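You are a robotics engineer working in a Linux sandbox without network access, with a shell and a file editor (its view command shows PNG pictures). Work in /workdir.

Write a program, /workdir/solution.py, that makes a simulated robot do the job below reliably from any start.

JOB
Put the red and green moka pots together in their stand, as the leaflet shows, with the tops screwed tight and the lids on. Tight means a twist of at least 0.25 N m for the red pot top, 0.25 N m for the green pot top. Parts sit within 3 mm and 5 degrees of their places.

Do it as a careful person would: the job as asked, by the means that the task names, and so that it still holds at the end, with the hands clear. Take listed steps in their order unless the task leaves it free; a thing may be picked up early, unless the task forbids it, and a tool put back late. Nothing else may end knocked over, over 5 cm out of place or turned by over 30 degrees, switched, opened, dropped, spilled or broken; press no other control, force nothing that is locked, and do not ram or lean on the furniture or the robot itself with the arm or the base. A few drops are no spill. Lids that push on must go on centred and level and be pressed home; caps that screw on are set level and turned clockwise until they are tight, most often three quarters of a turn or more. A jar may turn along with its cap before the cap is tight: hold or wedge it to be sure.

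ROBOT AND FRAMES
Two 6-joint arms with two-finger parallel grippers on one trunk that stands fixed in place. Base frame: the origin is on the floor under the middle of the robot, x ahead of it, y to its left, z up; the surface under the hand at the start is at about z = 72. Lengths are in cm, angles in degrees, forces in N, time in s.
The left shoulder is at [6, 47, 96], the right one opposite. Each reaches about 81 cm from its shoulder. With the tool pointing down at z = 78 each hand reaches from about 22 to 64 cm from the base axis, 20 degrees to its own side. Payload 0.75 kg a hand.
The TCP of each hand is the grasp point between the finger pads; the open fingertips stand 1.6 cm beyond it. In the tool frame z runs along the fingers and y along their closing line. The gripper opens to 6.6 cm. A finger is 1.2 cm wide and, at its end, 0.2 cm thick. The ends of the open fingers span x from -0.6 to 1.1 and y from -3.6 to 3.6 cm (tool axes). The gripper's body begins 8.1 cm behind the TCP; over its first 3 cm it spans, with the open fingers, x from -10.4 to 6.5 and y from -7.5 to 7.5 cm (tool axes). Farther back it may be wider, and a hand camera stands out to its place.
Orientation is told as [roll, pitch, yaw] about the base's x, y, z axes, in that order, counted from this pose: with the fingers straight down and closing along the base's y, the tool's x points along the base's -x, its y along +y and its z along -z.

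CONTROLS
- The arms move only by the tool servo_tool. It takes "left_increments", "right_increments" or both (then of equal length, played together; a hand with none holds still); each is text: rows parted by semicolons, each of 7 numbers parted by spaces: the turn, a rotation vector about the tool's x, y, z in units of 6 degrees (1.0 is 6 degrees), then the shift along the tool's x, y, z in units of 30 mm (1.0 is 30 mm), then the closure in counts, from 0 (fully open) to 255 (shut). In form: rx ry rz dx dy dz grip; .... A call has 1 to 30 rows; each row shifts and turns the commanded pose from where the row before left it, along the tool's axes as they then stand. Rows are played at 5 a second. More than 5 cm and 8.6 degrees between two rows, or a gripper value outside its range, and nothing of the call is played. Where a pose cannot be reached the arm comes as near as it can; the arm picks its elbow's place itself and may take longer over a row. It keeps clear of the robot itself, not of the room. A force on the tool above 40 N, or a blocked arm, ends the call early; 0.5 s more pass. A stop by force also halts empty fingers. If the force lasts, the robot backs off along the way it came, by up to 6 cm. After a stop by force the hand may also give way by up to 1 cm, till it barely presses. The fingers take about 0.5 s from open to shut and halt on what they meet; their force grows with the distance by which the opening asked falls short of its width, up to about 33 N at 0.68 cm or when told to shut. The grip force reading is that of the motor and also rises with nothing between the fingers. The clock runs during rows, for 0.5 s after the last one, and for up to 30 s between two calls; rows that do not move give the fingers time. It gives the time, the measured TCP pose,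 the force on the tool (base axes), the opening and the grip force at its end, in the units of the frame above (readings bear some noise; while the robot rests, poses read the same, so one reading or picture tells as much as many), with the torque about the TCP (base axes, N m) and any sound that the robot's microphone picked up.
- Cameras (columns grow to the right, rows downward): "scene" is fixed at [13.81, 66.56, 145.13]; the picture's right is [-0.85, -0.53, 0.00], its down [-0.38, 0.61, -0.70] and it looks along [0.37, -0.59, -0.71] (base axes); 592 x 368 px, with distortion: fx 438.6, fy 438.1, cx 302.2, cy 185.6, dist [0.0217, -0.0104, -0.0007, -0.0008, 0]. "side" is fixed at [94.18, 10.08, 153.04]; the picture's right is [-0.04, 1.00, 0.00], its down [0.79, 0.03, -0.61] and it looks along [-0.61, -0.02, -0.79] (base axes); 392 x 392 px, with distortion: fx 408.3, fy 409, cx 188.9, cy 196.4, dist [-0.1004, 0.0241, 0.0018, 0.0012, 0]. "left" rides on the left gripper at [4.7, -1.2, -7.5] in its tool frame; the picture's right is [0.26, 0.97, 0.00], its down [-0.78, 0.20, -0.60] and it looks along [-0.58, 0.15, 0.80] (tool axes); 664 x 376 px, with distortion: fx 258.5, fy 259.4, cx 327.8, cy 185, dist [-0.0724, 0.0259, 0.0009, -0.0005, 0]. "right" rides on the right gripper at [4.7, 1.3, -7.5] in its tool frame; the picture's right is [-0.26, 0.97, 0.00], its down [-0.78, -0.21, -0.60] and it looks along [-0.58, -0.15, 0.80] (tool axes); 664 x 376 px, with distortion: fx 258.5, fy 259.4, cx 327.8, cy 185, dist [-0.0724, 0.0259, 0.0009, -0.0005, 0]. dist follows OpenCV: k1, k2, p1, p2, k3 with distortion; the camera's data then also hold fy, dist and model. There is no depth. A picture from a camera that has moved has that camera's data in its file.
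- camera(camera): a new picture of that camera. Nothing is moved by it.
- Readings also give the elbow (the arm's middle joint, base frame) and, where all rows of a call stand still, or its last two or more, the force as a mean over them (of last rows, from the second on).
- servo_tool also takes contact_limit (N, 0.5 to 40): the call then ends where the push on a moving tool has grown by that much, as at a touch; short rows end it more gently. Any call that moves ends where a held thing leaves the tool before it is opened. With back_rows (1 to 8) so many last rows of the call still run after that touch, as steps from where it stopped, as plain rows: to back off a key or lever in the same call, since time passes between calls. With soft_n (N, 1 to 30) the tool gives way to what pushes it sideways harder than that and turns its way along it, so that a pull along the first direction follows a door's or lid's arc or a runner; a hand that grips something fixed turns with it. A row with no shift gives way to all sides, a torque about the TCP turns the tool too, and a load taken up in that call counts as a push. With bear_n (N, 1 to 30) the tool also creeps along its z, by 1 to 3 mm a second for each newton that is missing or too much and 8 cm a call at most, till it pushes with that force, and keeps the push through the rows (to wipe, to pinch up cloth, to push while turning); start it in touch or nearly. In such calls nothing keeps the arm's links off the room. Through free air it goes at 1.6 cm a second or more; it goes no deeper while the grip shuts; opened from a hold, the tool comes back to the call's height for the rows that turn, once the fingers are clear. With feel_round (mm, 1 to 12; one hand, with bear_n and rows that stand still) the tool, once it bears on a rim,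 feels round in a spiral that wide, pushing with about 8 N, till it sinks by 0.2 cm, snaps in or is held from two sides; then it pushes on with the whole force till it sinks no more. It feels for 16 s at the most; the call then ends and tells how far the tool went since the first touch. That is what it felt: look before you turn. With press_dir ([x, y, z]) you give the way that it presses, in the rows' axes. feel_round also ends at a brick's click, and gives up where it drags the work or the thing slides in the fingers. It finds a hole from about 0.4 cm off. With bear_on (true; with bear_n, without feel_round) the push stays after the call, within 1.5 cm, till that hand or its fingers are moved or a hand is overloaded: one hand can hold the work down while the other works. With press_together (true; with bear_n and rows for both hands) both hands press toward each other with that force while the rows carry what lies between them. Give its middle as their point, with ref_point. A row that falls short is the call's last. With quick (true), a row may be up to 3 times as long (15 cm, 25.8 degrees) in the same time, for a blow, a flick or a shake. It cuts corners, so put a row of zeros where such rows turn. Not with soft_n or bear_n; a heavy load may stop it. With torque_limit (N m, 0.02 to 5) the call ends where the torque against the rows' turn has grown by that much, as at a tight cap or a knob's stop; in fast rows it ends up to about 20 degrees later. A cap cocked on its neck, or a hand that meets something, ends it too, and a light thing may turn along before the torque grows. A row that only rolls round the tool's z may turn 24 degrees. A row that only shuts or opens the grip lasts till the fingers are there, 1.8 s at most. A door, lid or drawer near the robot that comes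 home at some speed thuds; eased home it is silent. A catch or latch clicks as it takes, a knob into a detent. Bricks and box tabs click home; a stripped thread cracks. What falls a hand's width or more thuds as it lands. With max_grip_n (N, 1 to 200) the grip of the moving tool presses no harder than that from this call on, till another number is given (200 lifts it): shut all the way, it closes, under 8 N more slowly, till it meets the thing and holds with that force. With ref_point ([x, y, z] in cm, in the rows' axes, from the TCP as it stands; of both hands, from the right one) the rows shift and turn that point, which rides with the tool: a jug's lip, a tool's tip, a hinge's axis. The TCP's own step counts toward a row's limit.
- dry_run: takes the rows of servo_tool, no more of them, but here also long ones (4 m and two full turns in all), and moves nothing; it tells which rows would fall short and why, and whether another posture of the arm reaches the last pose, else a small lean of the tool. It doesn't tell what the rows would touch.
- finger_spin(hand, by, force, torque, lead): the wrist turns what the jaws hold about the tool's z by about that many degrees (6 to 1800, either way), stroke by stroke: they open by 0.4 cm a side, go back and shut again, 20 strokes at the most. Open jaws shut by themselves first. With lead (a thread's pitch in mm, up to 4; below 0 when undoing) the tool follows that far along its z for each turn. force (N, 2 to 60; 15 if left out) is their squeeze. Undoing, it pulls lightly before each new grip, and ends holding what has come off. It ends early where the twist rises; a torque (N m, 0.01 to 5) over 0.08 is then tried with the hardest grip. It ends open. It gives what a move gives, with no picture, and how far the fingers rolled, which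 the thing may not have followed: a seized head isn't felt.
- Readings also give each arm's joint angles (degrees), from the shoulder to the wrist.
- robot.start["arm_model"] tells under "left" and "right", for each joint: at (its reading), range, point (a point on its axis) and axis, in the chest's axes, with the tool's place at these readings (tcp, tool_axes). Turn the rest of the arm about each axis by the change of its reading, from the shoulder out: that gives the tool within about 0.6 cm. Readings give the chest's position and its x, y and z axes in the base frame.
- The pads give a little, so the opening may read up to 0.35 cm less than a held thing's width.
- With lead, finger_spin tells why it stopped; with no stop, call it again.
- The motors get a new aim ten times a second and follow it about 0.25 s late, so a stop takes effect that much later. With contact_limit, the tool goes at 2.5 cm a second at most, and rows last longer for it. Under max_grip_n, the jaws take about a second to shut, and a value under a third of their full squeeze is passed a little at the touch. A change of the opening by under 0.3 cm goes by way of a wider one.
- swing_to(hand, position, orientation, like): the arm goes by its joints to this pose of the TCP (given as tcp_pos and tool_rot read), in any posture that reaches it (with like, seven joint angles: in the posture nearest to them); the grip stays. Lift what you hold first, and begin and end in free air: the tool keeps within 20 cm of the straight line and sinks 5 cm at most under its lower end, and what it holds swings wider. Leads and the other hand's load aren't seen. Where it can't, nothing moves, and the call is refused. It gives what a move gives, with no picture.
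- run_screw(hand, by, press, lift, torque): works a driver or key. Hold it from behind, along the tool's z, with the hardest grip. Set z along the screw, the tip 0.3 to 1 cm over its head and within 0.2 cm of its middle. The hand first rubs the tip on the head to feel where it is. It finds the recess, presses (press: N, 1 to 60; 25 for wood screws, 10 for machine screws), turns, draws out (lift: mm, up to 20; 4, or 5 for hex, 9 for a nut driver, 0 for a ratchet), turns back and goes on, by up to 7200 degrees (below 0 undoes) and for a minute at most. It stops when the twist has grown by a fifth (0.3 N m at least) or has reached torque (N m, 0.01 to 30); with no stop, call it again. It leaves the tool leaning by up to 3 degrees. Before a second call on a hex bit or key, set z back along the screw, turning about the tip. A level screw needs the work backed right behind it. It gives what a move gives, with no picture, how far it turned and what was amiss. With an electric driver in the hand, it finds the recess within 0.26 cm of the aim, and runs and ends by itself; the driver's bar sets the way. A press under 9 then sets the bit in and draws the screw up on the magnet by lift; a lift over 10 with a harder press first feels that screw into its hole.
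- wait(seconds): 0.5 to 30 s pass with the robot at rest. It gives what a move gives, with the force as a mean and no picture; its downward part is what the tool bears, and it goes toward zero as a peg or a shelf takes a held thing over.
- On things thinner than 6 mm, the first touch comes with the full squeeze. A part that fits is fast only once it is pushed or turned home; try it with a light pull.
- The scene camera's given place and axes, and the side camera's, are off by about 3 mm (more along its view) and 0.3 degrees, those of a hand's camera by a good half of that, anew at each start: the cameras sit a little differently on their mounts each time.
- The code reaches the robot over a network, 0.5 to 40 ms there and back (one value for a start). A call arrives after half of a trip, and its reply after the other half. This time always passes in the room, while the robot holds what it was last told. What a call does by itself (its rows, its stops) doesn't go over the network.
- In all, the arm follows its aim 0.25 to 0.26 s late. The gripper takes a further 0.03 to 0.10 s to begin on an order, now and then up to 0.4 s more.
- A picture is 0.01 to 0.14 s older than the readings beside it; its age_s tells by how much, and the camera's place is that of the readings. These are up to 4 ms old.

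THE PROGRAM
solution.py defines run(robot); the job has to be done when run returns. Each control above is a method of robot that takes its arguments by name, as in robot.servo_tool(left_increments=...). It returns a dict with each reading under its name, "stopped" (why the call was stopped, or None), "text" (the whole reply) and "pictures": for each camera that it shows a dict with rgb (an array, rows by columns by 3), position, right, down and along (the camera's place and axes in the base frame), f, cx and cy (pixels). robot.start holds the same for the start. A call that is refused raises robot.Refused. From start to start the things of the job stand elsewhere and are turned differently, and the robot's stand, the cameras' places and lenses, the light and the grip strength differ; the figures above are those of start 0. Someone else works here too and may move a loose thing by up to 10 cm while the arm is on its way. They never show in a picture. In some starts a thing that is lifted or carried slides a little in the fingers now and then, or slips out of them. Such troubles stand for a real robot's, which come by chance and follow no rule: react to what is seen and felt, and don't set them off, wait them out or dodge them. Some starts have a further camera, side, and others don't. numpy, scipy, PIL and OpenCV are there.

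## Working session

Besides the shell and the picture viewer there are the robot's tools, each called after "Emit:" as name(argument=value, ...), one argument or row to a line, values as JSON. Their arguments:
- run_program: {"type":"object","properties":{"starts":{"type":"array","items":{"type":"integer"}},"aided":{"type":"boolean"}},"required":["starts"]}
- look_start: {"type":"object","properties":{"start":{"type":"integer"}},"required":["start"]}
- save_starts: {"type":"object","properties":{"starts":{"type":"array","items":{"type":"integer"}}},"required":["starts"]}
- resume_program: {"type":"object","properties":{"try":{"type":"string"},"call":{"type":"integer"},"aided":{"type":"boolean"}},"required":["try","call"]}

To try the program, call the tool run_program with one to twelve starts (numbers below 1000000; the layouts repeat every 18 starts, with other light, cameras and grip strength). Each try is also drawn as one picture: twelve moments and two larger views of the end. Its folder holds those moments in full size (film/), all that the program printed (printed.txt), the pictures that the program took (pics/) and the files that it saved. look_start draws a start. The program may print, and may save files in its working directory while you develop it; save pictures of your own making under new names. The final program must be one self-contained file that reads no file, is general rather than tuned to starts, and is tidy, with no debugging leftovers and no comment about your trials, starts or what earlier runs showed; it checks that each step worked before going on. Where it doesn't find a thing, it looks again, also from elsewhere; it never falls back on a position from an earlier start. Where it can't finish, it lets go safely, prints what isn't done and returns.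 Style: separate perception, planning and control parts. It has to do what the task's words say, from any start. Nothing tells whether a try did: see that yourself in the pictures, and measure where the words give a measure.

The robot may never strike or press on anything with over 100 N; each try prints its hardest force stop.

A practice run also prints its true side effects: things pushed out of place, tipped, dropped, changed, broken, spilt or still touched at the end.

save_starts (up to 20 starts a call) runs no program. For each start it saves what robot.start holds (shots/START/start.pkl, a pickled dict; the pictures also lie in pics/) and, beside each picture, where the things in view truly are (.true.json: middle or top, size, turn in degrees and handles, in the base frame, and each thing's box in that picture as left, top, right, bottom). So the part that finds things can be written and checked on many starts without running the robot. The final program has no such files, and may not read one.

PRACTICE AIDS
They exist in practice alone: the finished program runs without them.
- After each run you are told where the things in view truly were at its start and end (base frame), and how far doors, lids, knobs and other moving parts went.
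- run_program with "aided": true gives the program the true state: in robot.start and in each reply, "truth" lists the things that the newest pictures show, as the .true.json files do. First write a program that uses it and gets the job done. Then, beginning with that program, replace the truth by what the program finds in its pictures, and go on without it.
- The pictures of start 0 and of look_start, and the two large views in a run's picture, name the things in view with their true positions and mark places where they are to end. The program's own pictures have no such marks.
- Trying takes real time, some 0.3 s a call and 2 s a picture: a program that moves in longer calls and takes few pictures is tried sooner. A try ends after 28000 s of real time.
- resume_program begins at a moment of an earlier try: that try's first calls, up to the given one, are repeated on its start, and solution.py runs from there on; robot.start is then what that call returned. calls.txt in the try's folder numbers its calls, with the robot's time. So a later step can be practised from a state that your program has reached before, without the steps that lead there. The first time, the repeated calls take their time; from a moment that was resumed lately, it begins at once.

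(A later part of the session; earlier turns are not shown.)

```bash
cd /workdir && cat src/p_plan.py
```

```text
# ======================================================================================
# Planning: what is where, and how the hands get there
# ======================================================================================

OPEN_WIDTH, TIP_DEPTH = 6.6, 1.6
FINGERTIP, STANDING = UP * TIP_DEPTH, upright(ORIGIN)
PAD = np.array([(x, 0.0, z) for x in np.linspace(-0.6, 0.7, 9) for z in np.linspace(-2.0, TIP_DEPTH, 25)])
LINE_OF_SIGHT = np.array([-0.35, 0.0, 0.94])  # the part of the picture that the fingers leave free
CAMERA_PLACE = np.array([4.7, 0.0, -7.5])
EASY_REACH = 56.5  # from the shoulder, for a hand that points straight down

# Aim ahead of the board's middle and toward the arm's own side; the hand's height; then in
# degrees its yaw from the arm's heading, its lean and its sideways tilt.
SURVEY = [(0, 16, 24, 0, -28, 0), (6, 16, 20, 55, -10, 12), (-4, 16, 24, 115, -15, 0),
          (-8, 4, 21, 60, -15, -15), (0, 0, 26, 0, -20, -10), (0, -14, 25, 0, -5, 0),
          (10, -4, 19, 15, 12, 15), (-6, 0, 20, -45, -5, 15), (-4, 14, 25, -120, -10, 10),
          (4, 16, 22, -60, -15, -15), (14, 16, 19, 0, 15, -12)]
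SURVEY_SHIFTS = np.array([(0.0, 0.0, 0.0), (-4.0, 5.0, -1.0), (3.0, -5.0, 2.0)])  # for looking again

# The lean in degrees that counts as one unit of trouble, and the trouble of setting a part down on the way.
EASY_LEAN = {"boiler": 12, "funnel": 14, "gasket": 11, "plate": 14, "top": 12, "lid": 16}
RELAY_COST = {"boiler": 4, "funnel": 12, "gasket": 3, "plate": 4, "top": 4, "lid": 3}
STEEPEST_LEAN = rad(49)

# The tilts in degrees at which a fallen part may be let go, and their trouble. From 18 it rocks upright by itself.
# From more it comes to lie, at best with its rim toward the arm, and is taken anew.
POT_TILTS = {0: 0, 9: 3, -9: 3, 18: 10, -18: 10, -90: 40, 90: 55}
TILT_COST = {"boiler": POT_TILTS, "top": POT_TILTS, "funnel": {0: 0, -66: 40, -100: 50, 66: 55, 100: 65, 180: 110}}

# How far from its seat, sideways and in height, a part may seem to be and still count as seated.
SEATING_PLAY = {"boiler": (0.8, 0.35), "funnel": (0.8, 0.45), "gasket": (0.35, 0.35),
                "plate": (0.4, 0.6), "top": (0.8, 0.6), "lid": (0.6, 0.35)}
POCKET_PLAY = 0.35  # the same for a pot and the middle of its pocket


def cost_of(option):
    return option[0]


def hand_points(opening):
    """Points on the outside of the fingers, the gripper's body and its camera, in the tool frame."""
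    depths = (-6.0, -3.7, TIP_DEPTH)
    points = []
    for z in np.linspace(-6.0, TIP_DEPTH, 11):
        front, back, thick = (np.interp(z, depths, v) for v in ((-3.5, -2.9, -0.6), (1.9, 1.9, 0.9), (4, 2.6, 0.3)))
        points += [(x, sign * (opening / 2 + y), z) for x in np.linspace(front, back, 4)
                   for y in (0, thick) for sign in (1, -1)]
    points += [(x, y, -8.1) for x in np.linspace(-10.4, 6.5, 10) for y in np.linspace(-7.5, 7.5, 9)]
    points += [(x, y, -6.8) for x in (3.0, 5.0, 7.0) for y in np.linspace(-3.5, 3.5, 5)]
    return np.array(points)


def hull_points(shape):
    """Points round a part, in its own frame."""
    points = Outline.rings([(shape.radius, 0.0), (shape.radius, shape.rings[0][1]), (0.8, shape.height)], 0.8).points
    if shape.kind == "top":
        points = np.vstack([points, [(shape.radius + HANDLE_LENGTH, 0, z) for z in (2.0, shape.height)]])
    return points


def open_width(width):
    """How wide the fingers open beside a thing of this width."""
    return min(OPEN_WIDTH, width + 1.5)


def look_height(shape):
    """How far over its grip on a part the hand stops to look at it."""
    return max(3.5, shape.overlap + 2.0)


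def upright_grip(shape, lean):
    """Where the leaning hand is when it holds a part that stands at the origin."""
    axes = hand_axes(0.0, lean)
    pad = PAD @ axes.T
    height = shape.tip_height - pad[:, 2].min()
    touching = np.abs(pad[:, 2] + height - shape.held_height) < 0.2
    return Pose(at_height(-pad[touching].mean(0), height), axes)


def fallen_grip(shape, lean):
    """The same for a part that has fallen over. It is held where it can't swing, and a funnel by its rim if it can."""
    axes, height = hand_axes(0.0, lean), shape.height / 2
    if shape.kind == "funnel":
        height = shape.height - 1.3 * (abs(lean) > np.pi / 2)
    return Pose(UP * height - axes[:, 2] * (TIP_DEPTH - 0.6), axes)


def stance(shape, tilt):
    """The pose of a part that rests at the origin with this tilt."""
    axes = turn([0.0, tilt, 0.0])
    return Pose(at_height(-axes[:, 2] * shape.height / 2, shape.foot_heights(axes[:, 2])), axes)


class Obstacles:
    """Upright cylinders, each as x, y, radius and the height of its top."""

    def __init__(self, cylinders):
        self.cylinders = np.array(cylinders, float).reshape(-1, 4)

    def clearance(self, points):
        x, y, radius, top = self.cylinders[self.cylinders[:, 3] > points[:, 2].min() - 4].T
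        gaps = np.maximum(np.hypot(points[:, :1] - x, points[:, 1:2] - y) - radius, points[:, 2:] - top)
        return gaps.min(initial=4.0)

    def headroom(self, points, aside):
        """How far the points are above whatever is under them or within `aside`."""
        x, y, radius, top = self.cylinders.T
        near = np.hypot(points[:, :1] - x, points[:, 1:2] - y) < radius + aside
        return (points[:, 2:] - top)[near].min(initial=np.inf)


class Bench:
    """What is known about the things."""

    def __init__(self, board, stand, parts):
        self.board, self.stand, self.parts, self.placed = board, stand, parts, set()
        self.floor = board.pose.point[2]

    def stack(self, size):
        """The parts of a pot that are in their places, from the bottom up."""
        return [self.parts[SHAPES[kind, size]] for kind in KINDS if SHAPES[kind, size] in self.placed]

    def loose(self):
        """The parts that aren't in their places yet, in the leaflet's order."""
        return [self.parts[SHAPES[kind, size]] for kind in KINDS for size in SIZES
                if SHAPES[kind, size] not in self.placed]

    def is_due(self, part):
        """Whether a part is the next one of its pot."""
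        return KINDS.index(part.shape.kind) == len(self.stack(part.shape.size))

    def doubt(self, size):
        """Has the uppermost part of a pot looked at again. A top stays: it has caught on its boiler."""
        self.placed -= {part.shape for part in self.stack(size)[-1:] if part.shape.kind != "top"}

    def base(self, size):
        """The thing that the next part of a pot goes onto."""
        return ([self.stand] + self.stack(size))[-1]

    def pocket(self, size):
        return self.stand.pose.to_world([POCKETS[size][0], 0, 0])

    def axis(self, size):
        return self.base(size).pose.point if self.stack(size) else self.pocket(size)

    def seat(self, shape):
        return at_height(self.axis(shape.size), self.floor + shape.seat)

    def align_stack(self, size, point):
        """Moves a pot to where it was seen. If its pocket is elsewhere, the stand has been dragged by that end."""
        if norm((point - self.pocket(size))[:2]) > POCKET_PLAY:
            along = POCKETS[size][0]
            yaw = bearing(along * (point - self.stand.pose.to_world([-2 * along, 0, 0])))
            self.move_stand(upright(point - along * level(yaw), yaw))
        for part in self.stack(size):
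            part.pose = upright(at_height(point, part.pose.point[2]), part.pose.yaw)

    def move_stand(self, pose):
        """Moves the stand, and with it the pots if their pockets are then elsewhere."""
        turned = pose.yaw - self.stand.pose.yaw
        self.stand.pose = upright(at_height(pose.point, self.floor), pose.yaw)
        for shape in self.placed:
            part, pocket = self.parts[shape], self.pocket(shape.size)
            if norm((part.pose.point - pocket)[:2]) > POCKET_PLAY:
                part.pose = upright(at_height(pocket, part.pose.point[2]), part.pose.yaw + turned)

    def settle(self, part):
        """Counts a part as placed if it sits right on its seat. Tells whether it does."""
        shape, seat, middle = part.shape, self.seat(part.shape), part.middle
        misses = norm((middle - seat)[:2]), abs(part.pose.point[2] - seat[2])
        if np.greater(misses, SEATING_PLAY[shape.kind]).any() or part.pose.tilt > rad(4.5):
            return False
        part.pose = upright(seat, part.pose.yaw)
        self.placed.add(shape)
        self.align_stack(shape.size, middle)
        return True

    def obstacles(self, without=()):
        cylinders = []

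        def add(pose, places, radius, height):
            cylinders.extend((x, y, radius, z + height) for x, y, z in pose.to_world(np.array(places, float)))

        add(self.board.pose, HOLDERS, HOLDER_RADIUS, HOLDER_HEIGHT)
        add(self.board.pose, [np.add(rail, (0, y, 0)) for rail in RAILS for y in (-2, 0, 2)], 1.4, RAIL_HEIGHT)
        if self.stand not in without:
            places = [(x, y, 0) for x in np.linspace(-9.3, 9.3, 11) for y in (-3, 0, 3)]
            add(self.stand.pose, places, 1.45, STAND_SIZE[2])
        for shape, part in self.parts.items():
            if part not in without:
                add(part.pose, [(0, 0, 0)], shape.radius, shape.height)
                if shape.kind == "top":
                    add(part.pose, [(shape.radius + x, 0, 0) for x in (0.7, 1.7, 2.7)], 0.7, shape.height - 0.4)
        return Obstacles(cylinders)

    def room_under(self, points):
        """How far the points are over the board, the low things at its ends and the leaflet behind it."""
        x, y, z = self.board.pose.to_local(points).T
        ends, leaflet = (np.abs(x) - BOARD_SIZE[0] / 2).clip(0, 4), 1.2 * (-y - BOARD_SIZE[1] / 2 - 3.0)
        return (z - np.maximum(ends, leaflet)).min()

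    def free_spots(self, part):
        """Places on the board where a part can be set down."""
        obstacles = self.obstacles([part])
        room = part.shape.radius + (HANDLE_LENGTH + 0.7 if part.shape.kind == "top" else 1.5)
        x, y, radius, _ = obstacles.cylinders.T
        spots = self.board.pose.to_world([(x, y, 0.0) for x in range(-22, 23, 2) for y in range(-12, 13, 2)])
        return [spot for spot in spots if (np.hypot(spot[0] - x, spot[1] - y) - radius).min() > room]


@dataclass
class Move:
    """How one hand takes a part and sets it down."""
    cost: float
    side: str
    grip: Pose               # of the hand, with no yaw, if the part stood at the origin
    yaw: float               # of the hand about the part's axis, as it takes the part
    spot: np.ndarray = None  # where the part is set down on the way, if it can't go straight to its seat
    stance: Pose = STANDING  # how it rests there
    rights: bool = False     # whether it has fallen over

    def hand_pose(self, pose):
        return pose @ upright(ORIGIN, self.yaw) @ self.grip


NO_MOVE = Move(np.inf, "", STANDING, 0.0)


@dataclass
class Hold:
    """A part in a hand."""
    part: Thing
    move: Move
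    grasp: Pose      # of the part, in the tool frame
    opening: float   # of the fingers
    view: View       # shows what the hand and the part hide from the camera
    misses: int = 0  # how often it didn't go into its place

    def hand_pose(self, foot, yaw):
        """Where the hand is, with this yaw, when the part rests at `foot`."""
        grip = upright(ORIGIN, -hand_yaw(self.grasp.axes.T)) @ self.grasp.inverse
        return upright(foot, yaw) @ self.move.stance @ grip


class Planner:
    def __init__(self, chains, bench):
        self.chains, self.bench, self.lying_places = chains, bench, collections.defaultdict(list)

    def strain(self, side, pose, points, obstacles, least=0.2):
        """The cost of having the hand, given by its points, in this pose with at least that clearance."""
        chain = self.chains[side]
        slack, bend = min(chain.slack(pose), chain.slack(pose.shifted(UP * 10)) + 0.5), deg(chain.bend(pose))
        if slack < 1.3 or not 14 < bend < 112 or abs(chain.roll(pose)) > rad(155):
            return np.inf
        body = pose.to_world(points[points[:, 2] < -3.0])
        clearance = min(obstacles.clearance(pose.to_world(points)), self.bench.room_under(body) - 0.5)
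        if clearance < least or obstacles.clearance(body) < 0.2:
            return np.inf
        lacks = np.maximum([3.0 - slack, 20 - bend, 1.3 - clearance, 0.2 - clearance], 0.0)
        return np.dot([0.6, 0.04, 3.0, 300.0], lacks ** 2)

    def best_yaw(self, side, shape, foot, grip, obstacles, handle=None):
        """The cost and the yaw of the best way to have the hand at a part that rests at `foot`."""
        points, best = hand_points(open_width(shape.held_width)), (np.inf, 0.0)
        for offset in sorted(range(-140, 141, 10), key=abs):
            yaw = self.chains[side].heading(foot) + rad(offset)
            cost = (offset / 90) ** 2 * (1 + (grip.tilt / rad(15)) ** 2)
            if handle is not None:
                askew = abs(wrap(2 * (yaw - handle))) / 2
                cost += (askew / rad(35)) ** 2 if askew < rad(45) else np.inf
            if cost < best[0]:
                best = min(best, (cost + self.strain(side, upright(foot, yaw) @ grip, points, obstacles), yaw))
        return best

    def direct_move(self, part, start, end):
        """The best move of a part from the pose `start` to the point `end` by one hand."""
        shape, bench = part.shape, self.bench
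        obstacles = bench.obstacles([part, *bench.stack(shape.size)])
        handle = start.yaw if shape.kind == "top" and start is part.pose else None
        best = NO_MOVE
        for lean, side in itertools.product(range(0, 46, 3), self.chains):
            cost, grip = (lean / EASY_LEAN[shape.kind]) ** 2, upright_grip(shape, rad(lean))
            if cost < best.cost:
                pick, yaw = self.best_yaw(side, shape, start.point, grip, obstacles, handle)
                cost += pick + self.best_yaw(side, shape, end, grip, obstacles)[0]
                if cost < best.cost:
                    best = Move(cost, side, grip, yaw)
        return best

    def fallen_picks(self, part):
        """For each hand and each lean from the axis of a fallen part: that lean and the best way to take it so."""
        obstacles, points = self.bench.obstacles([part]), hand_points(open_width(part.shape.held_width))
        most_slant = (open_width(part.shape.held_width) - part.shape.held_width) / 4
        for side, lean in itertools.product(self.chains, rad(np.arange(-141, 220, 3))):
            grip, options = fallen_grip(part.shape, lean), [(np.inf, 0.0)]
            for yaw in rad(np.arange(0, 360, 10)):
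                pose = part.pose @ upright(ORIGIN, yaw) @ grip
                if pose.axes[2, 2] < -math.cos(STEEPEST_LEAN) and abs(pose.axes[2, 1]) < most_slant:
                    cost = (pose.tilt / rad(20)) ** 2 + 4 * (pose.axes[2, 1] / most_slant) ** 2
                    options.append((cost + self.strain(side, pose, points, obstacles, least=-0.6), yaw))
            cost, yaw = min(options)
            yield lean, Move(cost, side, grip, yaw, rights=True)

    def righting_places(self, part, tilt):
        """Where a fallen part may be let go at this tilt, in degrees: the trouble, the spot and what is in the way."""
        shape, bench, seat = part.shape, self.bench, self.bench.seat(part.shape)
        others, bowl = bench.obstacles([part]), Outline.rings([(4.0, 1.5), (8.0, 4.0), (11.0, 6.0)], 2.0).points
        places = [(RELAY_COST[shape.kind] + 0.2 * norm(spot - seat) - 2 * others.clearance(spot + bowl), spot, others)
                  for spot in bench.free_spots(part)
                  if abs(tilt) < 45 or all(norm((spot - former)[:2]) > 8.0 for former in self.lying_places[shape])]
        if shape.kind == "funnel" and not tilt:
            places.append((0.0, None, bench.obstacles([part, *bench.stack(shape.size)])))
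        return sorted(places, key=cost_of)

    def righting_move(self, part):
        """The best move that brings a fallen part upright, or at least to lie where it hasn't lain yet."""
        shape, best = part.shape, NO_MOVE
        self.lying_places[shape].append(part.pose.point)
        places = {tilt: self.righting_places(part, tilt) for tilt in TILT_COST[shape.kind]}
        options = [(pick.cost + trouble + ((lean - rad(tilt)) / rad(20)) ** 2, tilt, pick)
                   for lean, pick in self.fallen_picks(part) for tilt, trouble in TILT_COST[shape.kind].items()
                   if abs(lean - rad(tilt)) < STEEPEST_LEAN]
        for cost, tilt, pick in sorted(options, key=cost_of):
            rest = stance(shape, rad(tilt))
            for extra, spot, obstacles in places[tilt]:
                if cost + extra < best.cost - 1.0:
                    foot = self.bench.seat(shape) if spot is None else spot
                    extra += self.best_yaw(pick.side, shape, foot, rest @ pick.grip, obstacles)[0]
                    if cost + extra < best.cost:
                        best = replace(pick, cost=cost + extra, spot=spot, stance=rest)
        return best

    def lean_cost(self, shape, start, end):
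        """A quick guess at the cost of a direct move, from the distances alone."""
        distance = min(max(norm((point - chain.shoulder)[:2]) for point in (start, end))
                       for chain in self.chains.values())
        return (deg(math.asin(np.clip((distance - EASY_REACH) / 20, 0, 1))) / EASY_LEAN[shape.kind]) ** 2

    def move(self, part):
        """The next move that brings a part toward its seat. Its cost is endless if there is none."""
        if part.fallen:
            return self.righting_move(part)
        shape, seat = part.shape, self.bench.seat(part.shape)
        best, extra = self.direct_move(part, part.pose, seat), RELAY_COST[shape.kind]
        if best.cost > extra:
            spots = sorted(self.bench.free_spots(part), key=lambda spot: self.lean_cost(shape, part.pose.point, spot)
                           + self.lean_cost(shape, spot, seat))
            for spot in spots[:12]:
                first = self.direct_move(part, part.pose, spot)
                cost = extra + first.cost + self.direct_move(part, upright(spot), seat).cost
                if cost < best.cost:
                    best = replace(first, cost=cost, spot=spot)
        return best

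    def holding_yaw(self, hold, foot, under=()):
        """The hand's yaw for setting the held part down at `foot`, on the parts `under` it, or None if it can't."""
        move, obstacles = hold.move, self.bench.obstacles([hold.part, *under])
        cost, yaw = self.best_yaw(move.side, hold.part.shape, foot, move.stance @ move.grip, obstacles)
        return yaw if np.isfinite(cost) else None

    def seating_yaw(self, hold):
        """The hand's yaw for setting the held part in its place, or None if it has to go elsewhere first."""
        shape = hold.part.shape
        if hold.move.spot is None and self.bench.is_due(hold.part):
            return self.holding_yaw(hold, self.bench.seat(shape), self.bench.stack(shape.size))
        return None

    def resting_place(self, hold):
        """A spot on the board for the held part and the hand's yaw there, or None."""
        wanted = hold.part.pose.point if hold.move.spot is None else hold.move.spot
        for spot in sorted(self.bench.free_spots(hold.part), key=lambda spot: norm((spot - wanted)[:2])):
            if (yaw := self.holding_yaw(hold, spot)) is not None:
                return spot, yaw
        return None

    def screwing_side(self, point):
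        """The arm whose shoulder is nearest to a point, and how far that is."""
        distance, side = min((norm((point - chain.shoulder)[:2]), side) for side, chain in self.chains.items())
        return side, distance

    def screwing_grip(self, side, top):
        """The grip on a top, clear of its handle, from which the hand can roll farthest."""
        chain = self.chains[side]
        heading = chain.heading(top.pose.point)
        rolls = [wrap(top.pose.yaw + rad(half + askew) - heading) for half in (0, 180) for askew in range(-28, 29, 4)]
        point = top.pose.point + UP * (COLLAR_HEIGHT + 0.4 + TIP_DEPTH)
        return Pose(point, hand_axes(heading + max(roll for roll in rolls if roll < ROLL_RANGE)))

    def handle_turn(self, top):
        """How far a pot must turn clockwise for its handle to point as in the leaflet; below 0 if it is just past."""
        return (top.pose.yaw - self.bench.stand.pose.yaw - rad(170)) % (2 * np.pi) - rad(10)

    def stand_shift(self, home, dragged):
        """The shift of the empty stand that brings it within easy reach.

        It stays near `home`, or near where it would be if it hadn't been `dragged` so far already.
        """
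        bench = self.bench
        obstacles = bench.obstacles([bench.stand])
        edge = bench.stand.pose.to_world(Outline.rectangle(*STAND_SIZE[:2], -1.0, 1.0).points)
        room = min(0.8, obstacles.clearance(edge) - 0.1)

        def cost(shift):
            distances = [self.screwing_side(bench.axis(size) + shift)[1] for size in SIZES]
            moves = [min(self.lean_cost(part.shape, part.pose.point, bench.axis(part.shape.size) + shift),
                         RELAY_COST[part.shape.kind] + 1) for part in bench.loose()]
            astray = min(norm(dragged + shift), norm((bench.stand.pose.point + shift - home)[:2]))
            return (sum(2 * max(0.0, distance - EASY_REACH) ** 2 for distance in distances) + 0.5 * sum(moves)
                    + 2.0 * shift.any() + 0.2 * norm(shift) + 20 * max(0.0, astray - 4.0))

        ticks = np.arange(-10, 10.1, 0.5)
        for shift in sorted((np.array([x, y, 0.0]) for x in ticks for y in ticks), key=cost):
            if all(obstacles.clearance(edge + shift * share) >= room for share in np.linspace(0, 1, 8)):
                return shift
        return np.zeros(3)

    def stand_grip(self, shift):
        """The side, pose and width of a pinch on the wall of one of the stand's pockets, or None."""
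        stand, obstacles, options = self.bench.stand.pose, self.bench.obstacles([self.bench.stand]), []
        for along, radius in POCKETS.values():
            for outward, extent in (((0, 1, 0), STAND_SIZE[1] / 2), ((0, -1, 0), STAND_SIZE[1] / 2),
                                    ((np.sign(along), 0, 0), STAND_SIZE[0] / 2 - abs(along))):
                wall = stand.to_world(np.multiply(outward, (radius + extent) / 2) + [along, 0, POCKET_FLOOR + 0.25])
                for (side, chain), flip in itertools.product(self.chains.items(), (1, -1)):
                    axes = hand_axes(bearing(stand.axes @ outward) + flip * np.pi / 2)
                    poses = [Pose(wall + UP * TIP_DEPTH + shift * share, axes) for share in (0, 0.5, 1)]
                    clearance = min(obstacles.clearance(pose.to_world(hand_points(3.5))) for pose in poses)
                    slack = min(chain.slack(pose.shifted(UP * 8)) for pose in poses)
                    if clearance > 0.5 and slack > 1.0 and abs(chain.roll(poses[0])) < rad(150):
                        cost = 0.3 * abs(chain.roll(poses[0])) - min(clearance, 2) - 0.3 * min(slack, 5)
                        options.append((cost, side, poses[0], extent - radius))
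        return min(options, key=cost_of)[1:] if options else None

    def safe_height(self, poses, points, without=()):
        """How high the TCP must be in these poses for these points of the tool frame to clear the things."""
        swept = np.vstack([Pose(at_height(pose.point, 0.0), pose.axes).to_world(points) for pose in poses])
        return 2.0 - min(self.bench.obstacles(without).headroom(swept, 1.5), swept[:, 2].min() - self.bench.floor)

    def raised(self, pose, points, without=()):
        return Pose(at_height(pose.point, max(pose.point[2], self.safe_height([pose], points, without))), pose.axes)

    def route(self, side, start, goal, points, without=()):
        """Poses that take these points of the tool frame up, over the things and down to `goal`."""
        chain = self.chains[side]
        way = [start] + chain.line(start, goal, 1.5)
        height = self.safe_height(way, points, without)
        if norm((goal.point - start.point)[:2]) > 10:  # someone may have put a tall part in the way
            tallest = max([part.shape.height for part in self.bench.loose()], default=0.0)
            height = max(height, self.bench.floor + tallest + 1.5 - min((points @ pose.axes[2]).min() for pose in way))
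        up, over = (Pose(at_height(pose.point, max(pose.point[2], height)), pose.axes) for pose in (start, goal))
        near = Pose(at_height(goal.point, min(goal.point[2] + 2.0, over.point[2])), goal.axes)
        legs = ((start, up, 2.0), (up, over, 3.0), (over, near, 2.0), (near, goal, 0.7))
        return [pose for leg in legs for pose in chain.line(*leg)]

    def peek_poses(self, side, goal, points, view, target, without):
        """A pose on either side of `goal` from which the camera sees the target past what the hand holds."""
        chain, edges = self.chains[side], target.pose.to_world(target.outline.points)

        def option(back, aside):
            shift = aside * goal.axes[:, 1] - back * level(hand_yaw(goal.axes))
            pose = chain.drawn_in(self.raised(goal.shifted(shift), points, without), 1.0)
            seen = view.sees(view.tool.to_world(pose.to_local(edges))).mean()
            return 0.03 * norm(pose.point - goal.point) - seen, pose

        shifts = list(itertools.product((-3, -1.5, 0, 1.5), (0, 5, 6.5, 8)))
        best = [min((option(back, sign * aside) for back, aside in shifts), key=cost_of) for sign in (1, -1)]
        return [pose for _, pose in sorted(best, key=cost_of)]


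def viewpoint(chain, aim, height, yaw, lean, tilt=0.0):
    """A pose from which the camera sees `aim`, drawn in toward the shoulder as far as needed."""
    mirror = np.sign(chain.shoulder[1])
    axes = hand_axes(chain.heading(aim) + mirror * rad(yaw), rad(lean)) @ turn([mirror * rad(tilt), 0, 0])
    sight, camera = axes @ LINE_OF_SIGHT, axes @ CAMERA_PLACE
    return chain.drawn_in(Pose(aim - camera + sight * (height + camera[2]) / sight[2], axes), 2.5)


def survey_poses(chain, middle):
    mirror = np.sign(chain.shoulder[1])
    return [viewpoint(chain, middle + [ahead, mirror * aside, 0], *rest) for ahead, aside, *rest in SURVEY]


def search_poses(chain, middle, view):
    """A few poses from which the camera, hindered as it is in `view`, sees all round a point."""
    area = middle + np.array([(x, y, 0) for x in range(-12, 13, 2) for y in range(-12, 13, 2) if math.hypot(x, y) < 13])
    aims = [middle] + [middle + 7.0 * level(angle) for angle in rad([0, 90, 180, 270])]
    options = [viewpoint(chain, aim, 20.0, yaw, lean)
               for aim in aims for yaw in range(-120, 121, 40) for lean in (-20, -5, 10)]
    rays = [pose.to_world(CAMERA_PLACE) - area for pose in options]
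    merits = np.array([view.sees(view.tool.to_world(pose.to_local(area))) * (ray[:, 2] / norm(ray, axis=1)) ** 3
                       for pose, ray in zip(options, rays)])
    wanted, poses = np.ones(len(area)), []
    for _ in range(4):
        best = np.argmax(merits @ wanted)
        wanted, merits[best] = wanted * (1 - 0.8 * merits[best]), 0.0
        poses.append(options[best])
    return sorted(poses, key=chain.roll)


def parking_pose(chain):
    return Pose(chain.shoulder + [24.0, 0.0, 4.0], hand_axes(0.0))
```

```bash
cd /workdir && sed -n 1,300p src/y_job.py
```

```text
# ======================================================================================
# Control: the job
# ======================================================================================

MOST_STEPS, MOST_SETBACKS, MOST_STROKES = 100, 9, 9  # in the whole job, in one step and on one top
MOST_GAP = {"boiler": 0.65, "funnel": 0.95, "gasket": 0.3, "plate": 0.28, "top": 0.55, "lid": 0.38}  # to let go at
DROP_HEIGHT = 0.8  # a funnel is let go this far over its seat, where the fingers still clear the boiler
RUNNING_STROKES = 3  # more than the whole thread takes
RUNNING_PRESS, TIGHTENING_PRESS = 11.0, 20.0  # N on a top; they keep the boiler from turning along
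MOST_PUSH = 30.0  # N as read; the push grows as the pot rolls along the pocket's wall
WEDGE_ROLL = rad(45)  # only within this roll do the fingers hold against a push across the arm
WEDGES = {0: 10.0, 4: 3.0, 8: 3.0}  # at these steps of the tightening, N more against the pocket's wall
SEATED_TWIST, MOST_TWIST = 0.12, 0.62  # N m
TIGHT_TWISTS = (0.42, 0.385, 0.35)  # N m with the wrist's friction, asked for in turn; a weak grip can't give the first


class Setback(Exception):
    """A step didn't work. `lost` is the thing that has to be looked for, if there is one."""

    def __init__(self, text, lost=None):
        super().__init__(text)
        self.lost = lost


class Impasse(Exception):
    """The job can't be finished."""


class Job:
    def __init__(self, robot):
        self.readings = dict(robot.start)
        self.arms = {side: Arm(robot, self.readings, side) for side in ("left", "right")}
        self.arm = self.arms["right"]  # the one that is out over the board
        self.bench = self.planner = self.hold = self.stand_home = None
        self.drags, self.tight, self.screwed, self.to_inspect = [], set(), set(), list(SIZES)

    # ---------------------------------------------------------------------------- moving

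    def hand_and_load(self):
        """Points round the hand and what it holds, in the tool frame, and the things that it holds."""
        points = hand_points(self.arm.opening)
        if self.hold is None:
            return points, []
        return np.vstack([points, self.hold.grasp.to_world(hull_points(self.hold.part.shape))]), [self.hold.part]

    def check_move(self, stopped):
        hold, arm = self.hold, self.arm
        if hold and abs(arm.opening - hold.opening) > 0.45:
            hold.part.pose = arm.pose @ hold.grasp
            arm.rest(4)
            hold.opening = arm.opening
            if arm.opening < 0.55:
                self.hold = None
                arm.aim_opening(1.5)
            raise Setback(f"the {hold.part} slipped in the fingers", hold.part)
        if stopped:
            raise Setback(f"the {arm.side} arm was stopped: {stopped}")

    def travel(self, goal):
        arm = self.arm
        if self.planner is None:
            poses = arm.chain.line(arm.pose, goal, 4.0)
        else:
            poses = self.planner.route(arm.side, arm.pose, goal, *self.hand_and_load())
        self.check_move(arm.follow(poses, rest=1))
        miss = norm(arm.pose.point - poses[-1].point)
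        if miss > 1.8:  # after a row that fell short, the robot goes on from another pose
            arm.forget_command()
        if miss > 3.0 and self.planner is not None:
            raise Setback(f"the {arm.side} hand didn't get where it was sent")

    def park(self):
        self.travel(parking_pose(self.arm.chain))

    def use(self, side):
        if side != self.arm.side:
            self.park()
            self.arm = self.arms[side]
        return self.arm

    def look_from(self, pose):
        if self.planner is not None:
            pose = self.arm.chain.drawn_in(self.planner.raised(pose, *self.hand_and_load()), 1.0)
        self.travel(pose)
        return self.arm.look()

    def look_past_load(self, pose=None):
        view = self.arm.look() if pose is None else self.look_from(pose)
        if self.hold:
            view.hide((view.tool @ self.hold.grasp).to_world(hull_points(self.hold.part.shape)))
        return view

    # --------------------------------------------------------------------------- finding

    def look_over_board(self, middle):
        sides = [self.arm.side] + [side for side in self.arms if side != self.arm.side and not self.hold]
        return [self.look_past_load(pose) for side in sides for pose in survey_poses(self.use(side).chain, middle)]

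    def first_survey(self):
        """Calibrates the arms and finds the board, the stand and the parts."""
        glimpse = glimpse_board([self.arms[name].view(picture) if name in self.arms else View(picture)
                                 for name, picture in self.readings["pictures"].items()])
        middle = np.array([45.0, 0.0, BOARD_HEIGHT]) if glimpse is None else glimpse.point
        calibrations = {side: arm.calibration for side, arm in self.arms.items()}
        self.use("left")
        views = []
        for shift in SURVEY_SHIFTS:
            views += self.look_over_board(middle + shift)
            information = calibrate(views, calibrations)
            board = find_board(views)
            stand = board and find_stand(views, board.pose)
            if stand is None:
                continue
            board.pose.point[2], middle = stand.pose.point[2], board.pose.point
            parts = find_parts(views, board.pose, list(SHAPES.values()))
            if len(parts) == len(SHAPES):
                refine(views, calibrations, information, [stand, *parts.values()])
                board.pose.point[2] = stand.pose.point[2]
                self.bench, self.stand_home = Bench(board, stand, parts), stand.pose.point
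                self.planner = Planner({side: arm.chain for side, arm in self.arms.items()}, self.bench)
                return
        raise Impasse("not all the things were found")

    def locate(self, thing, views, near=None):
        """Updates the place of a thing from the views. Tells whether it showed in them."""
        bench, board = self.bench, self.bench.board.pose
        if thing is bench.stand:
            uppermost = [bench.base(size) for size in SIZES]
            found = find_loaded_stand(views, board, thing.pose, uppermost) if bench.placed else find_stand(views, board)
            if found:
                bench.move_stand(found.pose)
            return found is not None
        alike = [part for part in bench.loose() if part.shape.kind == thing.shape.kind
                 and (part is thing or near is None or norm((part.pose.point - near)[:2]) < 12.0)]
        others = [part for part in bench.parts.values() if part not in alike]
        found = find_parts(views, board, [part.shape for part in alike], others, RESTING_HEIGHTS, near)
        seated = replace(thing, pose=upright(bench.seat(thing.shape), thing.pose.yaw))
        if thing.shape not in found and norm((thing.pose.point - seated.pose.point)[:2]) < 3.0:
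            if shows(views, board, seated):
                found[thing.shape] = seated
        if thing.shape in found:
            for shape, part in found.items():
                bench.parts[shape].pose = part.pose
        return thing.shape in found

    def locate_fallen(self, thing, views):
        """The same for a part that may have fallen over."""
        if thing.shape is None or not thing.shape.profile:
            return False
        others = self.bench.obstacles([thing, self.bench.stand])
        pose = find_fallen(views, self.bench.board.pose, thing.shape, others.cylinders)
        thing.pose = pose or thing.pose
        return pose is not None

    def search(self, thing, nearby):
        """Looks for a thing that isn't where it was: `nearby` first, then all over the board."""
        close = []
        if nearby:
            point = at_height(thing.pose.point, self.bench.floor)
            close = [self.look_past_load(pose) for pose in search_poses(self.arm.chain, point, self.look_past_load())]
            if self.locate(thing, close, point):
                return
        for shift in SURVEY_SHIFTS[:2]:
            views = self.look_over_board(self.bench.board.pose.point + shift)
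            if self.locate(thing, views) or self.locate_fallen(thing, close + views):
                return
        raise Impasse(f"the {thing} can't be found")

    def measure_stand(self, view):
        """Updates the stand's place. Tells whether it showed there, or None if it is hardly in view."""
        stand = self.bench.stand
        for shape in self.bench.placed:
            view.hide(self.bench.parts[shape].pose.to_world(hull_points(shape)))
        if view.sees(stand.pose.to_world(stand.outline.points)).mean() < 0.12:
            return None
        pose = measure(view, stand)
        if pose is not None:
            self.bench.move_stand(pose)
        return pose is not None

    def check_stand(self, view):
        if self.measure_stand(view) is False:
            raise Setback("the stand isn't where it was", self.bench.stand)

    def measure_base(self, view, size):
        """Updates the place of the thing that the next part of a pot goes onto. Tells whether it showed."""
        base = self.bench.base(size)
        if base is self.bench.stand:
            return bool(self.measure_stand(view))
        pose = measure(view, as_seated(view, base))
        if pose is not None:
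            self.bench.align_stack(size, replace(base, pose=pose).middle)
        return pose is not None

    def measure_hold(self, view):
        """Updates how the part sits in the hand, and leaves it out of the view. Tells whether it showed."""
        part = self.hold.part
        part.pose = view.tool @ self.hold.grasp
        pose = measure(view, part, span=0.6, rise=0.3, tilt=0.03, askew=True)
        if pose is not None:
            part.pose, self.hold.grasp = pose, view.tool.inverse @ pose
        view.hide(part.pose.to_world(hull_points(part.shape)))
        return pose is not None

    # ------------------------------------------------------------------ picking and placing

    def close_on(self, goal, depth, width, squeeze, thing):
        """Lowers the open fingers `depth` deep beside a thing, to `goal`, and grips it."""
        arm = self.arm
        room = np.clip((arm.opening - width) / 4, 0.1, 0.2)
        self.check_move(arm.move(goal.shifted(UP * (depth + 0.9)), 0.7, fine=True))
        arm.settle(goal, FINGERTIP, within=0.7 * room)
        if arm.sink(goal, FINGERTIP, within=room, step=0.4) > 0.35:
            arm.rise(depth)
            raise Setback(f"the fingers met something on their way to the {thing}", thing if thing.fallen else None)
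        arm.set_opening(0.0, squeeze)
        if abs(arm.opening - width) > 0.45:
            self.open_and_rise(depth)
            raise Setback(f"the fingers missed the {thing}", thing)

    def open_and_rise(self, depth):
        self.hold = None
        self.arm.relax()
        self.arm.set_opening(open_width(self.arm.opening + 0.1))
        self.arm.rise(depth + 0.3, FINGERTIP)

    def pick(self, part):
        move = self.planner.move(part)
        if not np.isfinite(move.cost):
            raise Impasse(f"no hand can bring the {part} to its place")
        self.use(move.side).aim_opening(open_width(part.shape.held_width))
        if move.rights:
            self.pick_fallen(part, move)
        else:
            self.pick_upright(part, move)

    def pick_upright(self, part, move):
        """Takes a part, unless it turns out to sit in its place."""
        shape, arm = part.shape, self.arm
        self.travel(move.hand_pose(upright(part.pose.point + UP * look_height(shape))))
        pose = measure(arm.look(), part, tilt=0.02, askew=shape.kind == "lid")
        if pose is None:
            raise Setback(f"the {part} isn't where it was", part)
        part.pose = pose
        if self.bench.settle(part):
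            return
        foot = pose.to_world([0, 0, shape.held_height]) - UP * shape.held_height
        self.close_on(move.hand_pose(upright(foot)), shape.overlap, shape.held_width, shape.squeeze, part)
        self.hold = Hold(part, move, arm.pose.inverse @ pose, arm.opening, arm.look())
        self.measure_hold(self.hold.view)
        self.check_move(arm.rise(HOLDER_HEIGHT + 0.2 if shape.kind == "funnel" else 0.7, self.hold.grasp.point))

    def pick_fallen(self, part, move):
        shape, arm, goal = part.shape, self.arm, move.hand_pose(part.pose)
        self.travel(goal.shifted(UP * (shape.radius + 3.0)))
        self.close_on(goal, shape.radius + 1.0, shape.held_width - 0.2, shape.squeeze + 5, part)
        self.hold = Hold(part, move, arm.pose.inverse @ part.pose, arm.opening, arm.look())
        self.hold.view.hide(part.pose.to_world(hull_points(shape)))
        self.check_move(arm.rise(1.5))

    def put(self):
        yaw = self.planner.seating_yaw(self.hold)
        if yaw is None:
            self.put_aside()
        else:
            self.put_in_place(yaw)

    def lower(self, foot, yaw, entry, depth):
        """Lowers the held part toward `foot` and `depth` beyond. Returns how high over it it ends."""
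        hold, shape = self.hold, self.hold.part.shape
        goal = hold.hand_pose(foot, yaw)
        fitting = hold.grasp.to_world([0, 0, shape.height if shape.kind == "funnel" else 0.0])
        self.travel(goal.shifted(UP * (entry + 1.1)))
        self.arm.settle(goal, fitting)
        gap = self.arm.sink(goal.shifted(-UP * depth), fitting) - depth
        self.check_move(None)
        hold.part.pose = self.arm.pose @ hold.grasp
        return gap

    def let_go(self):
        """Lets go of the held part and measures where it then lies."""
        part, arm = self.hold.part, self.arm
        self.open_and_rise(part.shape.overlap)
        self.check_move(arm.move(arm.pose.shifted(UP * 2.5), 1.0, fine=True, rest=1))
        pose = measure(arm.look(), part, rise=0.3, tilt=0.05, askew=part.shape.kind == "lid")
        if pose is None:
            raise Setback(f"the {part} didn't stay where it was put", part)
        part.pose = pose

    def put_aside(self):
        """Sets the held part down on a free spot of the board."""
        hold = self.hold
        place = self.planner.resting_place(hold)
        if place is None:
            raise Impasse(f"there is no room to set the {hold.part} down")
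        if hold.move.rights:
            self.set_down_fallen(*place)
        else:
            self.set_down_upright(*place)
```

```bash
cd /workdir && sed -n 300,520p src/y_job.py; cat exp/ck.py; cat exp/ck5.py; cat exp/lu1.py
```

```text
    def set_down_fallen(self, spot, yaw):
        """Lets go, draws the fingers back along their length, clear of any handle, and looks how the part rests."""
        part, arm = self.hold.part, self.arm
        self.lower(spot, yaw, 0.5, 1.0)
        self.hold = None
        arm.relax()
        arm.set_opening(OPEN_WIDTH)
        arm.move(arm.pose.shifted(-6.0 * arm.pose.axes[:, 2]), 0.5, fine=True)
        self.search(part, nearby=True)
        if part.fallen:
            raise Setback(f"the {part} doesn't stand yet")

    def set_down_upright(self, spot, yaw):
        hold = self.hold
        slide = hold.part.shape.overlap + 0.5  # the most that the part can have slid down
        held = self.measure_hold(self.look_from(hold.hand_pose(spot + UP * (slide + 2.0), yaw)))
        self.lower(spot, yaw, 0.3 if held else slide, 0.6)
        hold.part.pose = upright(at_height(hold.part.pose.point, spot[2]), hold.part.pose.yaw)
        self.let_go()

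    def line_up(self, yaw):
        """Measures the held part and the thing that it goes onto, in one picture."""
        hold, bench = self.hold, self.bench
        shape, base = hold.part.shape, bench.base(hold.part.shape.size)
        points, load = self.hand_and_load()
        above = self.planner.raised(hold.hand_pose(bench.seat(shape), yaw), points, load)
        for pose in self.planner.peek_poses(self.arm.side, above, points, hold.view, base, load):
            self.travel(pose)
            view = self.arm.look()
            held = self.measure_hold(view)
            if held and self.measure_base(view, shape.size):
                return
        if held:
            raise Setback(f"the {base} isn't where it was", bench.stand)
        raise Setback(f"the {hold.part} isn't in the hand as it was", hold.part)

    def put_in_place(self, yaw):
        hold, arm, bench = self.hold, self.arm, self.bench
        part, shape = hold.part, hold.part.shape
        self.line_up(yaw)
        drop = DROP_HEIGHT * (shape.kind == "funnel")
        aside = 0.08 * level(hold.misses * rad(137)) * (hold.misses > 1)
        gap = self.lower(bench.seat(shape) + aside + UP * drop, yaw, shape.entry - drop, 0.0 if drop else 0.6)
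        if gap > MOST_GAP[shape.kind]:
            hold.misses += 1
            arm.rise(shape.entry, hold.grasp.point)
            raise Setback(f"the {part} didn't go in")
        if drop or gap < -0.45:  # no touch has told that the pot is under it
            self.check_stand(self.look_past_load())
        part.pose = Pose(at_height(part.pose.point, bench.seat(shape)[2]), part.pose.axes)
        if shape.kind in ("gasket", "plate", "lid"):
            arm.press(8.0)
        self.let_go()
        if not bench.settle(part):
            raise Setback(f"the {part} doesn't sit right")

    def drag_stand(self, shift):
        """Slides the stand by a pinch on the wall of an empty pocket."""
        stand, grip = self.bench.stand, self.planner.stand_grip(shift)
        if grip is None:
            self.drags.append(np.zeros(3))
            return
        side, goal, width = grip
        local = stand.pose.inverse @ goal
        arm = self.use(side)
        arm.aim_opening(open_width(width))
        self.check_stand(self.look_from(goal.shifted(UP * 7.0)))
        self.close_on(stand.pose @ local, 0.7, width, 20, stand)
        start = arm.pose
        for share in (0.5, 1.0):
            if arm.move(start.shifted(shift * share), 0.5, fine=True):
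                break
        self.drags.append(at_height(arm.pose.point - start.point, 0.0))
        self.bench.move_stand(stand.pose.shifted(self.drags[-1]))
        self.open_and_rise(0.7)
        self.check_stand(self.look_from(arm.pose.shifted(UP * 6.0)))

    # -------------------------------------------------------------------------- screwing

    def look_at_top(self, top):
        """Measures where a top sits on its boiler, and where its handle points."""
        shape, arm = top.shape, self.use(self.planner.screwing_side(top.pose.point)[0])
        arm.aim_opening(OPEN_WIDTH)
        view = self.look_from(self.planner.screwing_grip(arm.side, top).shifted(UP * shape.height))
        pose = measure(view, top, rise=0.3, tilt=0.02)
        if pose is None:
            raise Setback(f"the {top} isn't where it was", top)
        middle = replace(top, pose=pose).middle
        top.pose = upright(at_height(middle, pose.point[2]), handle_yaw([view], shape, middle - UP * shape.height))
        self.bench.align_stack(shape.size, middle)

    def run_down(self):
        """Turns the gripped top as far as the wrist allows. Tells whether it began to resist."""
        self.arm.press(RUNNING_PRESS)
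        return bool(self.arm.roll(self.arm.roll_room, torque_limit=SEATED_TWIST))

    def tighten(self, twist):
        """Turns the gripped top on, with its boiler wedged in the pocket. Tells whether it bore that twist."""
        arm, twists = self.arm, []
        if arm.roll(arm.roll_angle - WEDGE_ROLL):
            return False
        arm.press(TIGHTENING_PRESS)
        start, across = arm.pose.point, level(arm.chain.heading(arm.pose.point) + np.pi / 2)
        across *= math.copysign(1.0, across @ (self.stand_home - self.bench.stand.pose.point))
        for step in range(round((arm.roll_angle + WEDGE_ROLL) / rad(7))):
            if step in WEDGES and arm.bear(WEDGES[step] * across, below=7.0):
                break
            if arm.push > MOST_PUSH and arm.bear((arm.push - MOST_PUSH + 3.0) * UP):
                break
            if not arm.still_presses() or arm.roll(rad(7), rest=3) or not arm.still_presses():
                break
            if norm((arm.pose.point - start)[:2]) > 0.8:
                break
            twists.append(arm.twist)
            if (step >= 6 and np.mean(twists[-3:]) > twist) or (step >= 1 and min(twists[-2:]) > MOST_TWIST):
                return True
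        return False

    def screw(self, top):
        """Screws a top tight, stroke by stroke, and then turns the pot so that its handle points the right way."""
        shape, depth = top.shape, top.shape.height - COLLAR_HEIGHT
        twists = itertools.chain(TIGHT_TWISTS, itertools.repeat(TIGHT_TWISTS[-1]))
        for stroke in range(MOST_STROKES):
            self.look_at_top(top)
            if shape in self.tight and self.planner.handle_turn(top) < rad(5):
                break
            arm = self.arm
            self.close_on(self.planner.screwing_grip(arm.side, top), depth - 0.4, shape.held_width - 0.25, 200, top)
            grasp = arm.pose.inverse @ top.pose
            if shape not in self.tight and (stroke >= RUNNING_STROKES or self.run_down()):
                if arm.roll_angle > WEDGE_ROLL / 2 and self.tighten(next(twists)):
                    self.tight.add(shape)
            if shape in self.tight:
                arm.relax()
                for _ in range(2):  # the wrist trails its command
                    arm.roll(min(self.planner.handle_turn(replace(top, pose=arm.pose @ grasp)), arm.roll_room))
            top.pose = upright(top.pose.point, (arm.pose @ grasp).yaw)
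            self.bench.align_stack(shape.size, (arm.pose @ grasp).point)
            self.open_and_rise(depth)
        self.screwed.add(shape)

    # ----------------------------------------------------------------------- the whole job

    def step(self):
        """Does the next thing that has to be done. Returns False when nothing is left."""
        bench = self.bench
        tops = [bench.parts[shape] for shape in bench.placed - self.screwed if shape.kind == "top"]
        may_drag = not bench.placed and len(self.drags) < 2
        if self.hold:
            self.put()
        elif tops:
            self.screw(tops[0])
        elif may_drag and (shift := self.planner.stand_shift(self.stand_home, sum(self.drags))).any():
            self.drag_stand(shift)
        elif bench.loose():
            self.pick(bench.loose()[0])
        elif self.to_inspect:
            bench.doubt(self.to_inspect.pop())
        else:
            return False
        return True

    def recover(self, setback, count):
        """Gets ready to try again after the `count`th setback in a step."""
        if self.hold and setback.lost is self.hold.part:
            self.put_aside()
        elif setback.lost:
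            self.search(self.bench.stand if setback.lost.shape in self.bench.placed else setback.lost, count != 3)
        if self.hold and count % 2 == 0:
            self.bench.doubt(self.hold.part.shape.size)

    def work(self):
        self.first_survey()
        counts, pending = collections.Counter(), None
        for _ in range(MOST_STEPS):
            try:
                if pending:
                    self.recover(*pending)
                    pending = None
                if not self.step():
                    return
            except Setback as setback:
                print(f"Setback: {setback}")
                progress = len(self.bench.placed) + len(self.screwed)
                counts[progress] += 1
                pending = setback, counts[progress]
                if counts[progress] > MOST_SETBACKS:
                    raise Impasse(str(setback)) from setback
        raise Impasse("the job makes no progress")

    def free_hand(self):
        if self.hold:
            self.put_aside()

    def left_undone(self):
        """What isn't done yet, in words."""
        placed = self.bench.placed if self.bench else set()
        return ([f"the {shape} isn't in its place" for shape in SHAPES.values() if shape not in placed]
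                + [f"the {shape} isn't tight" for shape in placed - self.tight if shape.kind == "top"])


def run(robot):
    job = Job(robot)
    for task in (job.work, job.free_hand, job.park):
        try:
            task()
        except (Impasse, Setback, robot.Refused, ValueError, cv2.error) as error:
            print(f"Stopped: {error}")
    undone = job.left_undone()
    print("Not done: " + "; ".join(undone) if undone else "Both pots are put together.")
from fv import *
CK=pickle.load(open('/workdir/%s.pkl'%('lu' if 'lu' in sys.argv[0] else 'ck'),'rb'))
def cview(c):
    v=view_of(c['e'],c['model'],c['f']['cal']);v.free=np.unpackbits(c['f']['free'])[:v.free.size].reshape(v.free.shape).astype(np.float32);return v
def cases(kind,who='let_go'): return [c for c in CK if c['f']['key'][0]==kind and c['f']['who']==who]
def crop(c,things=(),h=60,S=3):
    v=cview(c);p=v.project(thing_of(c['f'],'fit').middle).astype(int)
    im=cv2.resize(np.pad(v.rgb,((h,h),(h,h),(0,0)))[p[1]:p[1]+2*h,p[0]:p[0]+2*h,::-1],None,fx=S,fy=S,interpolation=cv2.INTER_CUBIC)
    for (o,pose),col in zip(things,((0,200,0),(0,0,255),(255,0,0))):
        for q in v.project(pose.to_world(o.points[::2])): cv2.circle(im,tuple(((q-p+h+.5)*S-.5).round().astype(int)),1,col,-1)
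    return im
@dataclass
class Walls(Outline):
    drops: np.ndarray=None
    @staticmethod
    def of(walls):
        rings=[Outline.rings([(abs(r),hi)]) for r,lo,hi in walls];all_=sum(rings[1:],rings[0])
        return Walls(all_.points,np.vstack([o.tangents*np.sign(w[0]) for o,w in zip(rings,walls)]),np.concatenate([[w[2]-w[1]]*len(o.points) for o,w in zip(rings,walls)]))
    def shown(s,pose,eye):
        facing=((pose.to_local(eye)-s.points)*np.cross(s.tangents,UP)).sum(1)>0
        return pose.to_world(s.points-np.outer(facing*s.drops,UP)),s.tangents@pose.axes.T
def drawn(o,pose,v): return Outline(pose.to_local(o.shown(pose,v.camera.point)[0]),None),pose
def gwalls(size,a=.25,b=.45,lo=.4,hi=.6):
    n=2.4 if size=='large' else 2.0;return Walls.of([(n+a,0,.8),(-(n-b),lo,hi)])
_fo=fit_outline;ALL=[]
def fit_outline(*a,**k): ALL.append(_fo(*a,**k));return ALL[-1]
import off;off.fit_outline=fit_outline
def mfit(v,t,**k):
    ALL.clear();r=measure(v,t,**k);return next((x for x in ALL if x.pose is r),None) or max(ALL,key=lambda x:x.support)
from ck import *
C=cases('plate');V=[cview(c) for c in C];Gs=[]
for c,v in zip(C,V):
    t=thing_of(c['f']);n=t.shape.radius+.15
    Gs.append(mfit(v,replace(t,outline=Walls.of([(n+.25,-.57,.2)]),pose=upright(t.pose.point)),rise=.2))
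tt=np.array([c['t']['tilt'] for c in C])
for name,W in dict(ring=lambda n:[(n-.15,.15,.15)],knob=lambda n:[(n-.15,.15,.15),(.55,1.2,1.2)],knob2=lambda n:[(n-.15,.15,.15),(.55,1.1,1.1)],knob3=lambda n:[(n-.15,.15,.15),(.55,.15,1.12),(.5,1.18,1.18)],knob4=lambda n:[(n-.15,.15,.15),(.55,.15,1.12)]).items():
    R=[]
    for c,v,g in zip(C,V,Gs):
        t=thing_of(c['f']);n=t.shape.radius+.15;o=Walls.of(W(n))
        f=mfit(v,replace(t,outline=o,pose=g.pose),span=.8,rise=.02);f0=fit_outline([v],o,g.pose,[.1,.1,.02,.005,.005,1e-3],(2,1.5,1.5))
        R.append((norm((f.pose.point-g.pose.point)[:2]),f.support,f0.support))
    R=np.array(R);print(name,'flat off',np.sort(R[tt<=1,0])[-12:],'sup',np.sort(R[tt<=1,1])[:5],'sup0',np.sort(R[tt<=1,2])[:8])
    print('   cocked',' '.join('t%d:%.2f/%.2f/%.2f'%(tt[i],*R[i]) for i in np.argsort(R[:,0]) if tt[i]>2)[:330])
from ck import *
def outl(key,k):
    n=2.4 if key[1]=='large' else 2.0;s=SHAPES[key]
    if key[0]=='gasket' and k>=1: return Walls.of([(n+.25,0.03,.8),(n-.43,.6,.6)])
    if key[0]=='plate' and k==2: return Walls.of([(n-.15,0.02,.15)])
    if key[0]=='funnel' and k==2: return Walls.of([(n+.035,s.height,s.height),(n-.36,s.height-.05,s.height-.05)])
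    return Outline.rings(s.rings)
for kind in('gasket','plate'):
  C=[c for c in cases(kind,'measure_hold') if c['b']['tilt']<=1]
  for k in (0,1,2):
    E=[]
    for c in C:
        v=cview(c);t=thing_of(c['f']);t.outline=outl(c['f']['key'],k);f=mfit(v,t,**c['f'].get('kw',dict(span=.6,rise=.3,tilt=.03,askew=True)))
        v=cview(dict(c,f=c['fb']));b=thing_of(c['fb']);b.outline=outl(c['fb']['key'],k);g=mfit(v,b)
        e=(f.pose.to_world([0,0,t.shape.height/2])-np.array(c['t']['centre']))-(g.pose.to_world([0,0,b.shape.height/2])-np.array(c['b']['centre']))
        u=unit(at_height(f.pose.point-v.camera.point,0));w=np.cross(UP,u)
        E.append((e@u,e@w,e[2],deg(f.pose.tilt)-c['t']['tilt'],f.support,g.support))
    E=np.array(E);print(kind,k,len(E),'median',np.median(E,0).round(3).tolist(),'sd',(np.subtract(*np.percentile(E,[84,16],axis=0))/2).round(3).tolist(),'|e|',np.percentile(norm(E[:,:2],axis=1),[50,80,95]).round(3).tolist())
```

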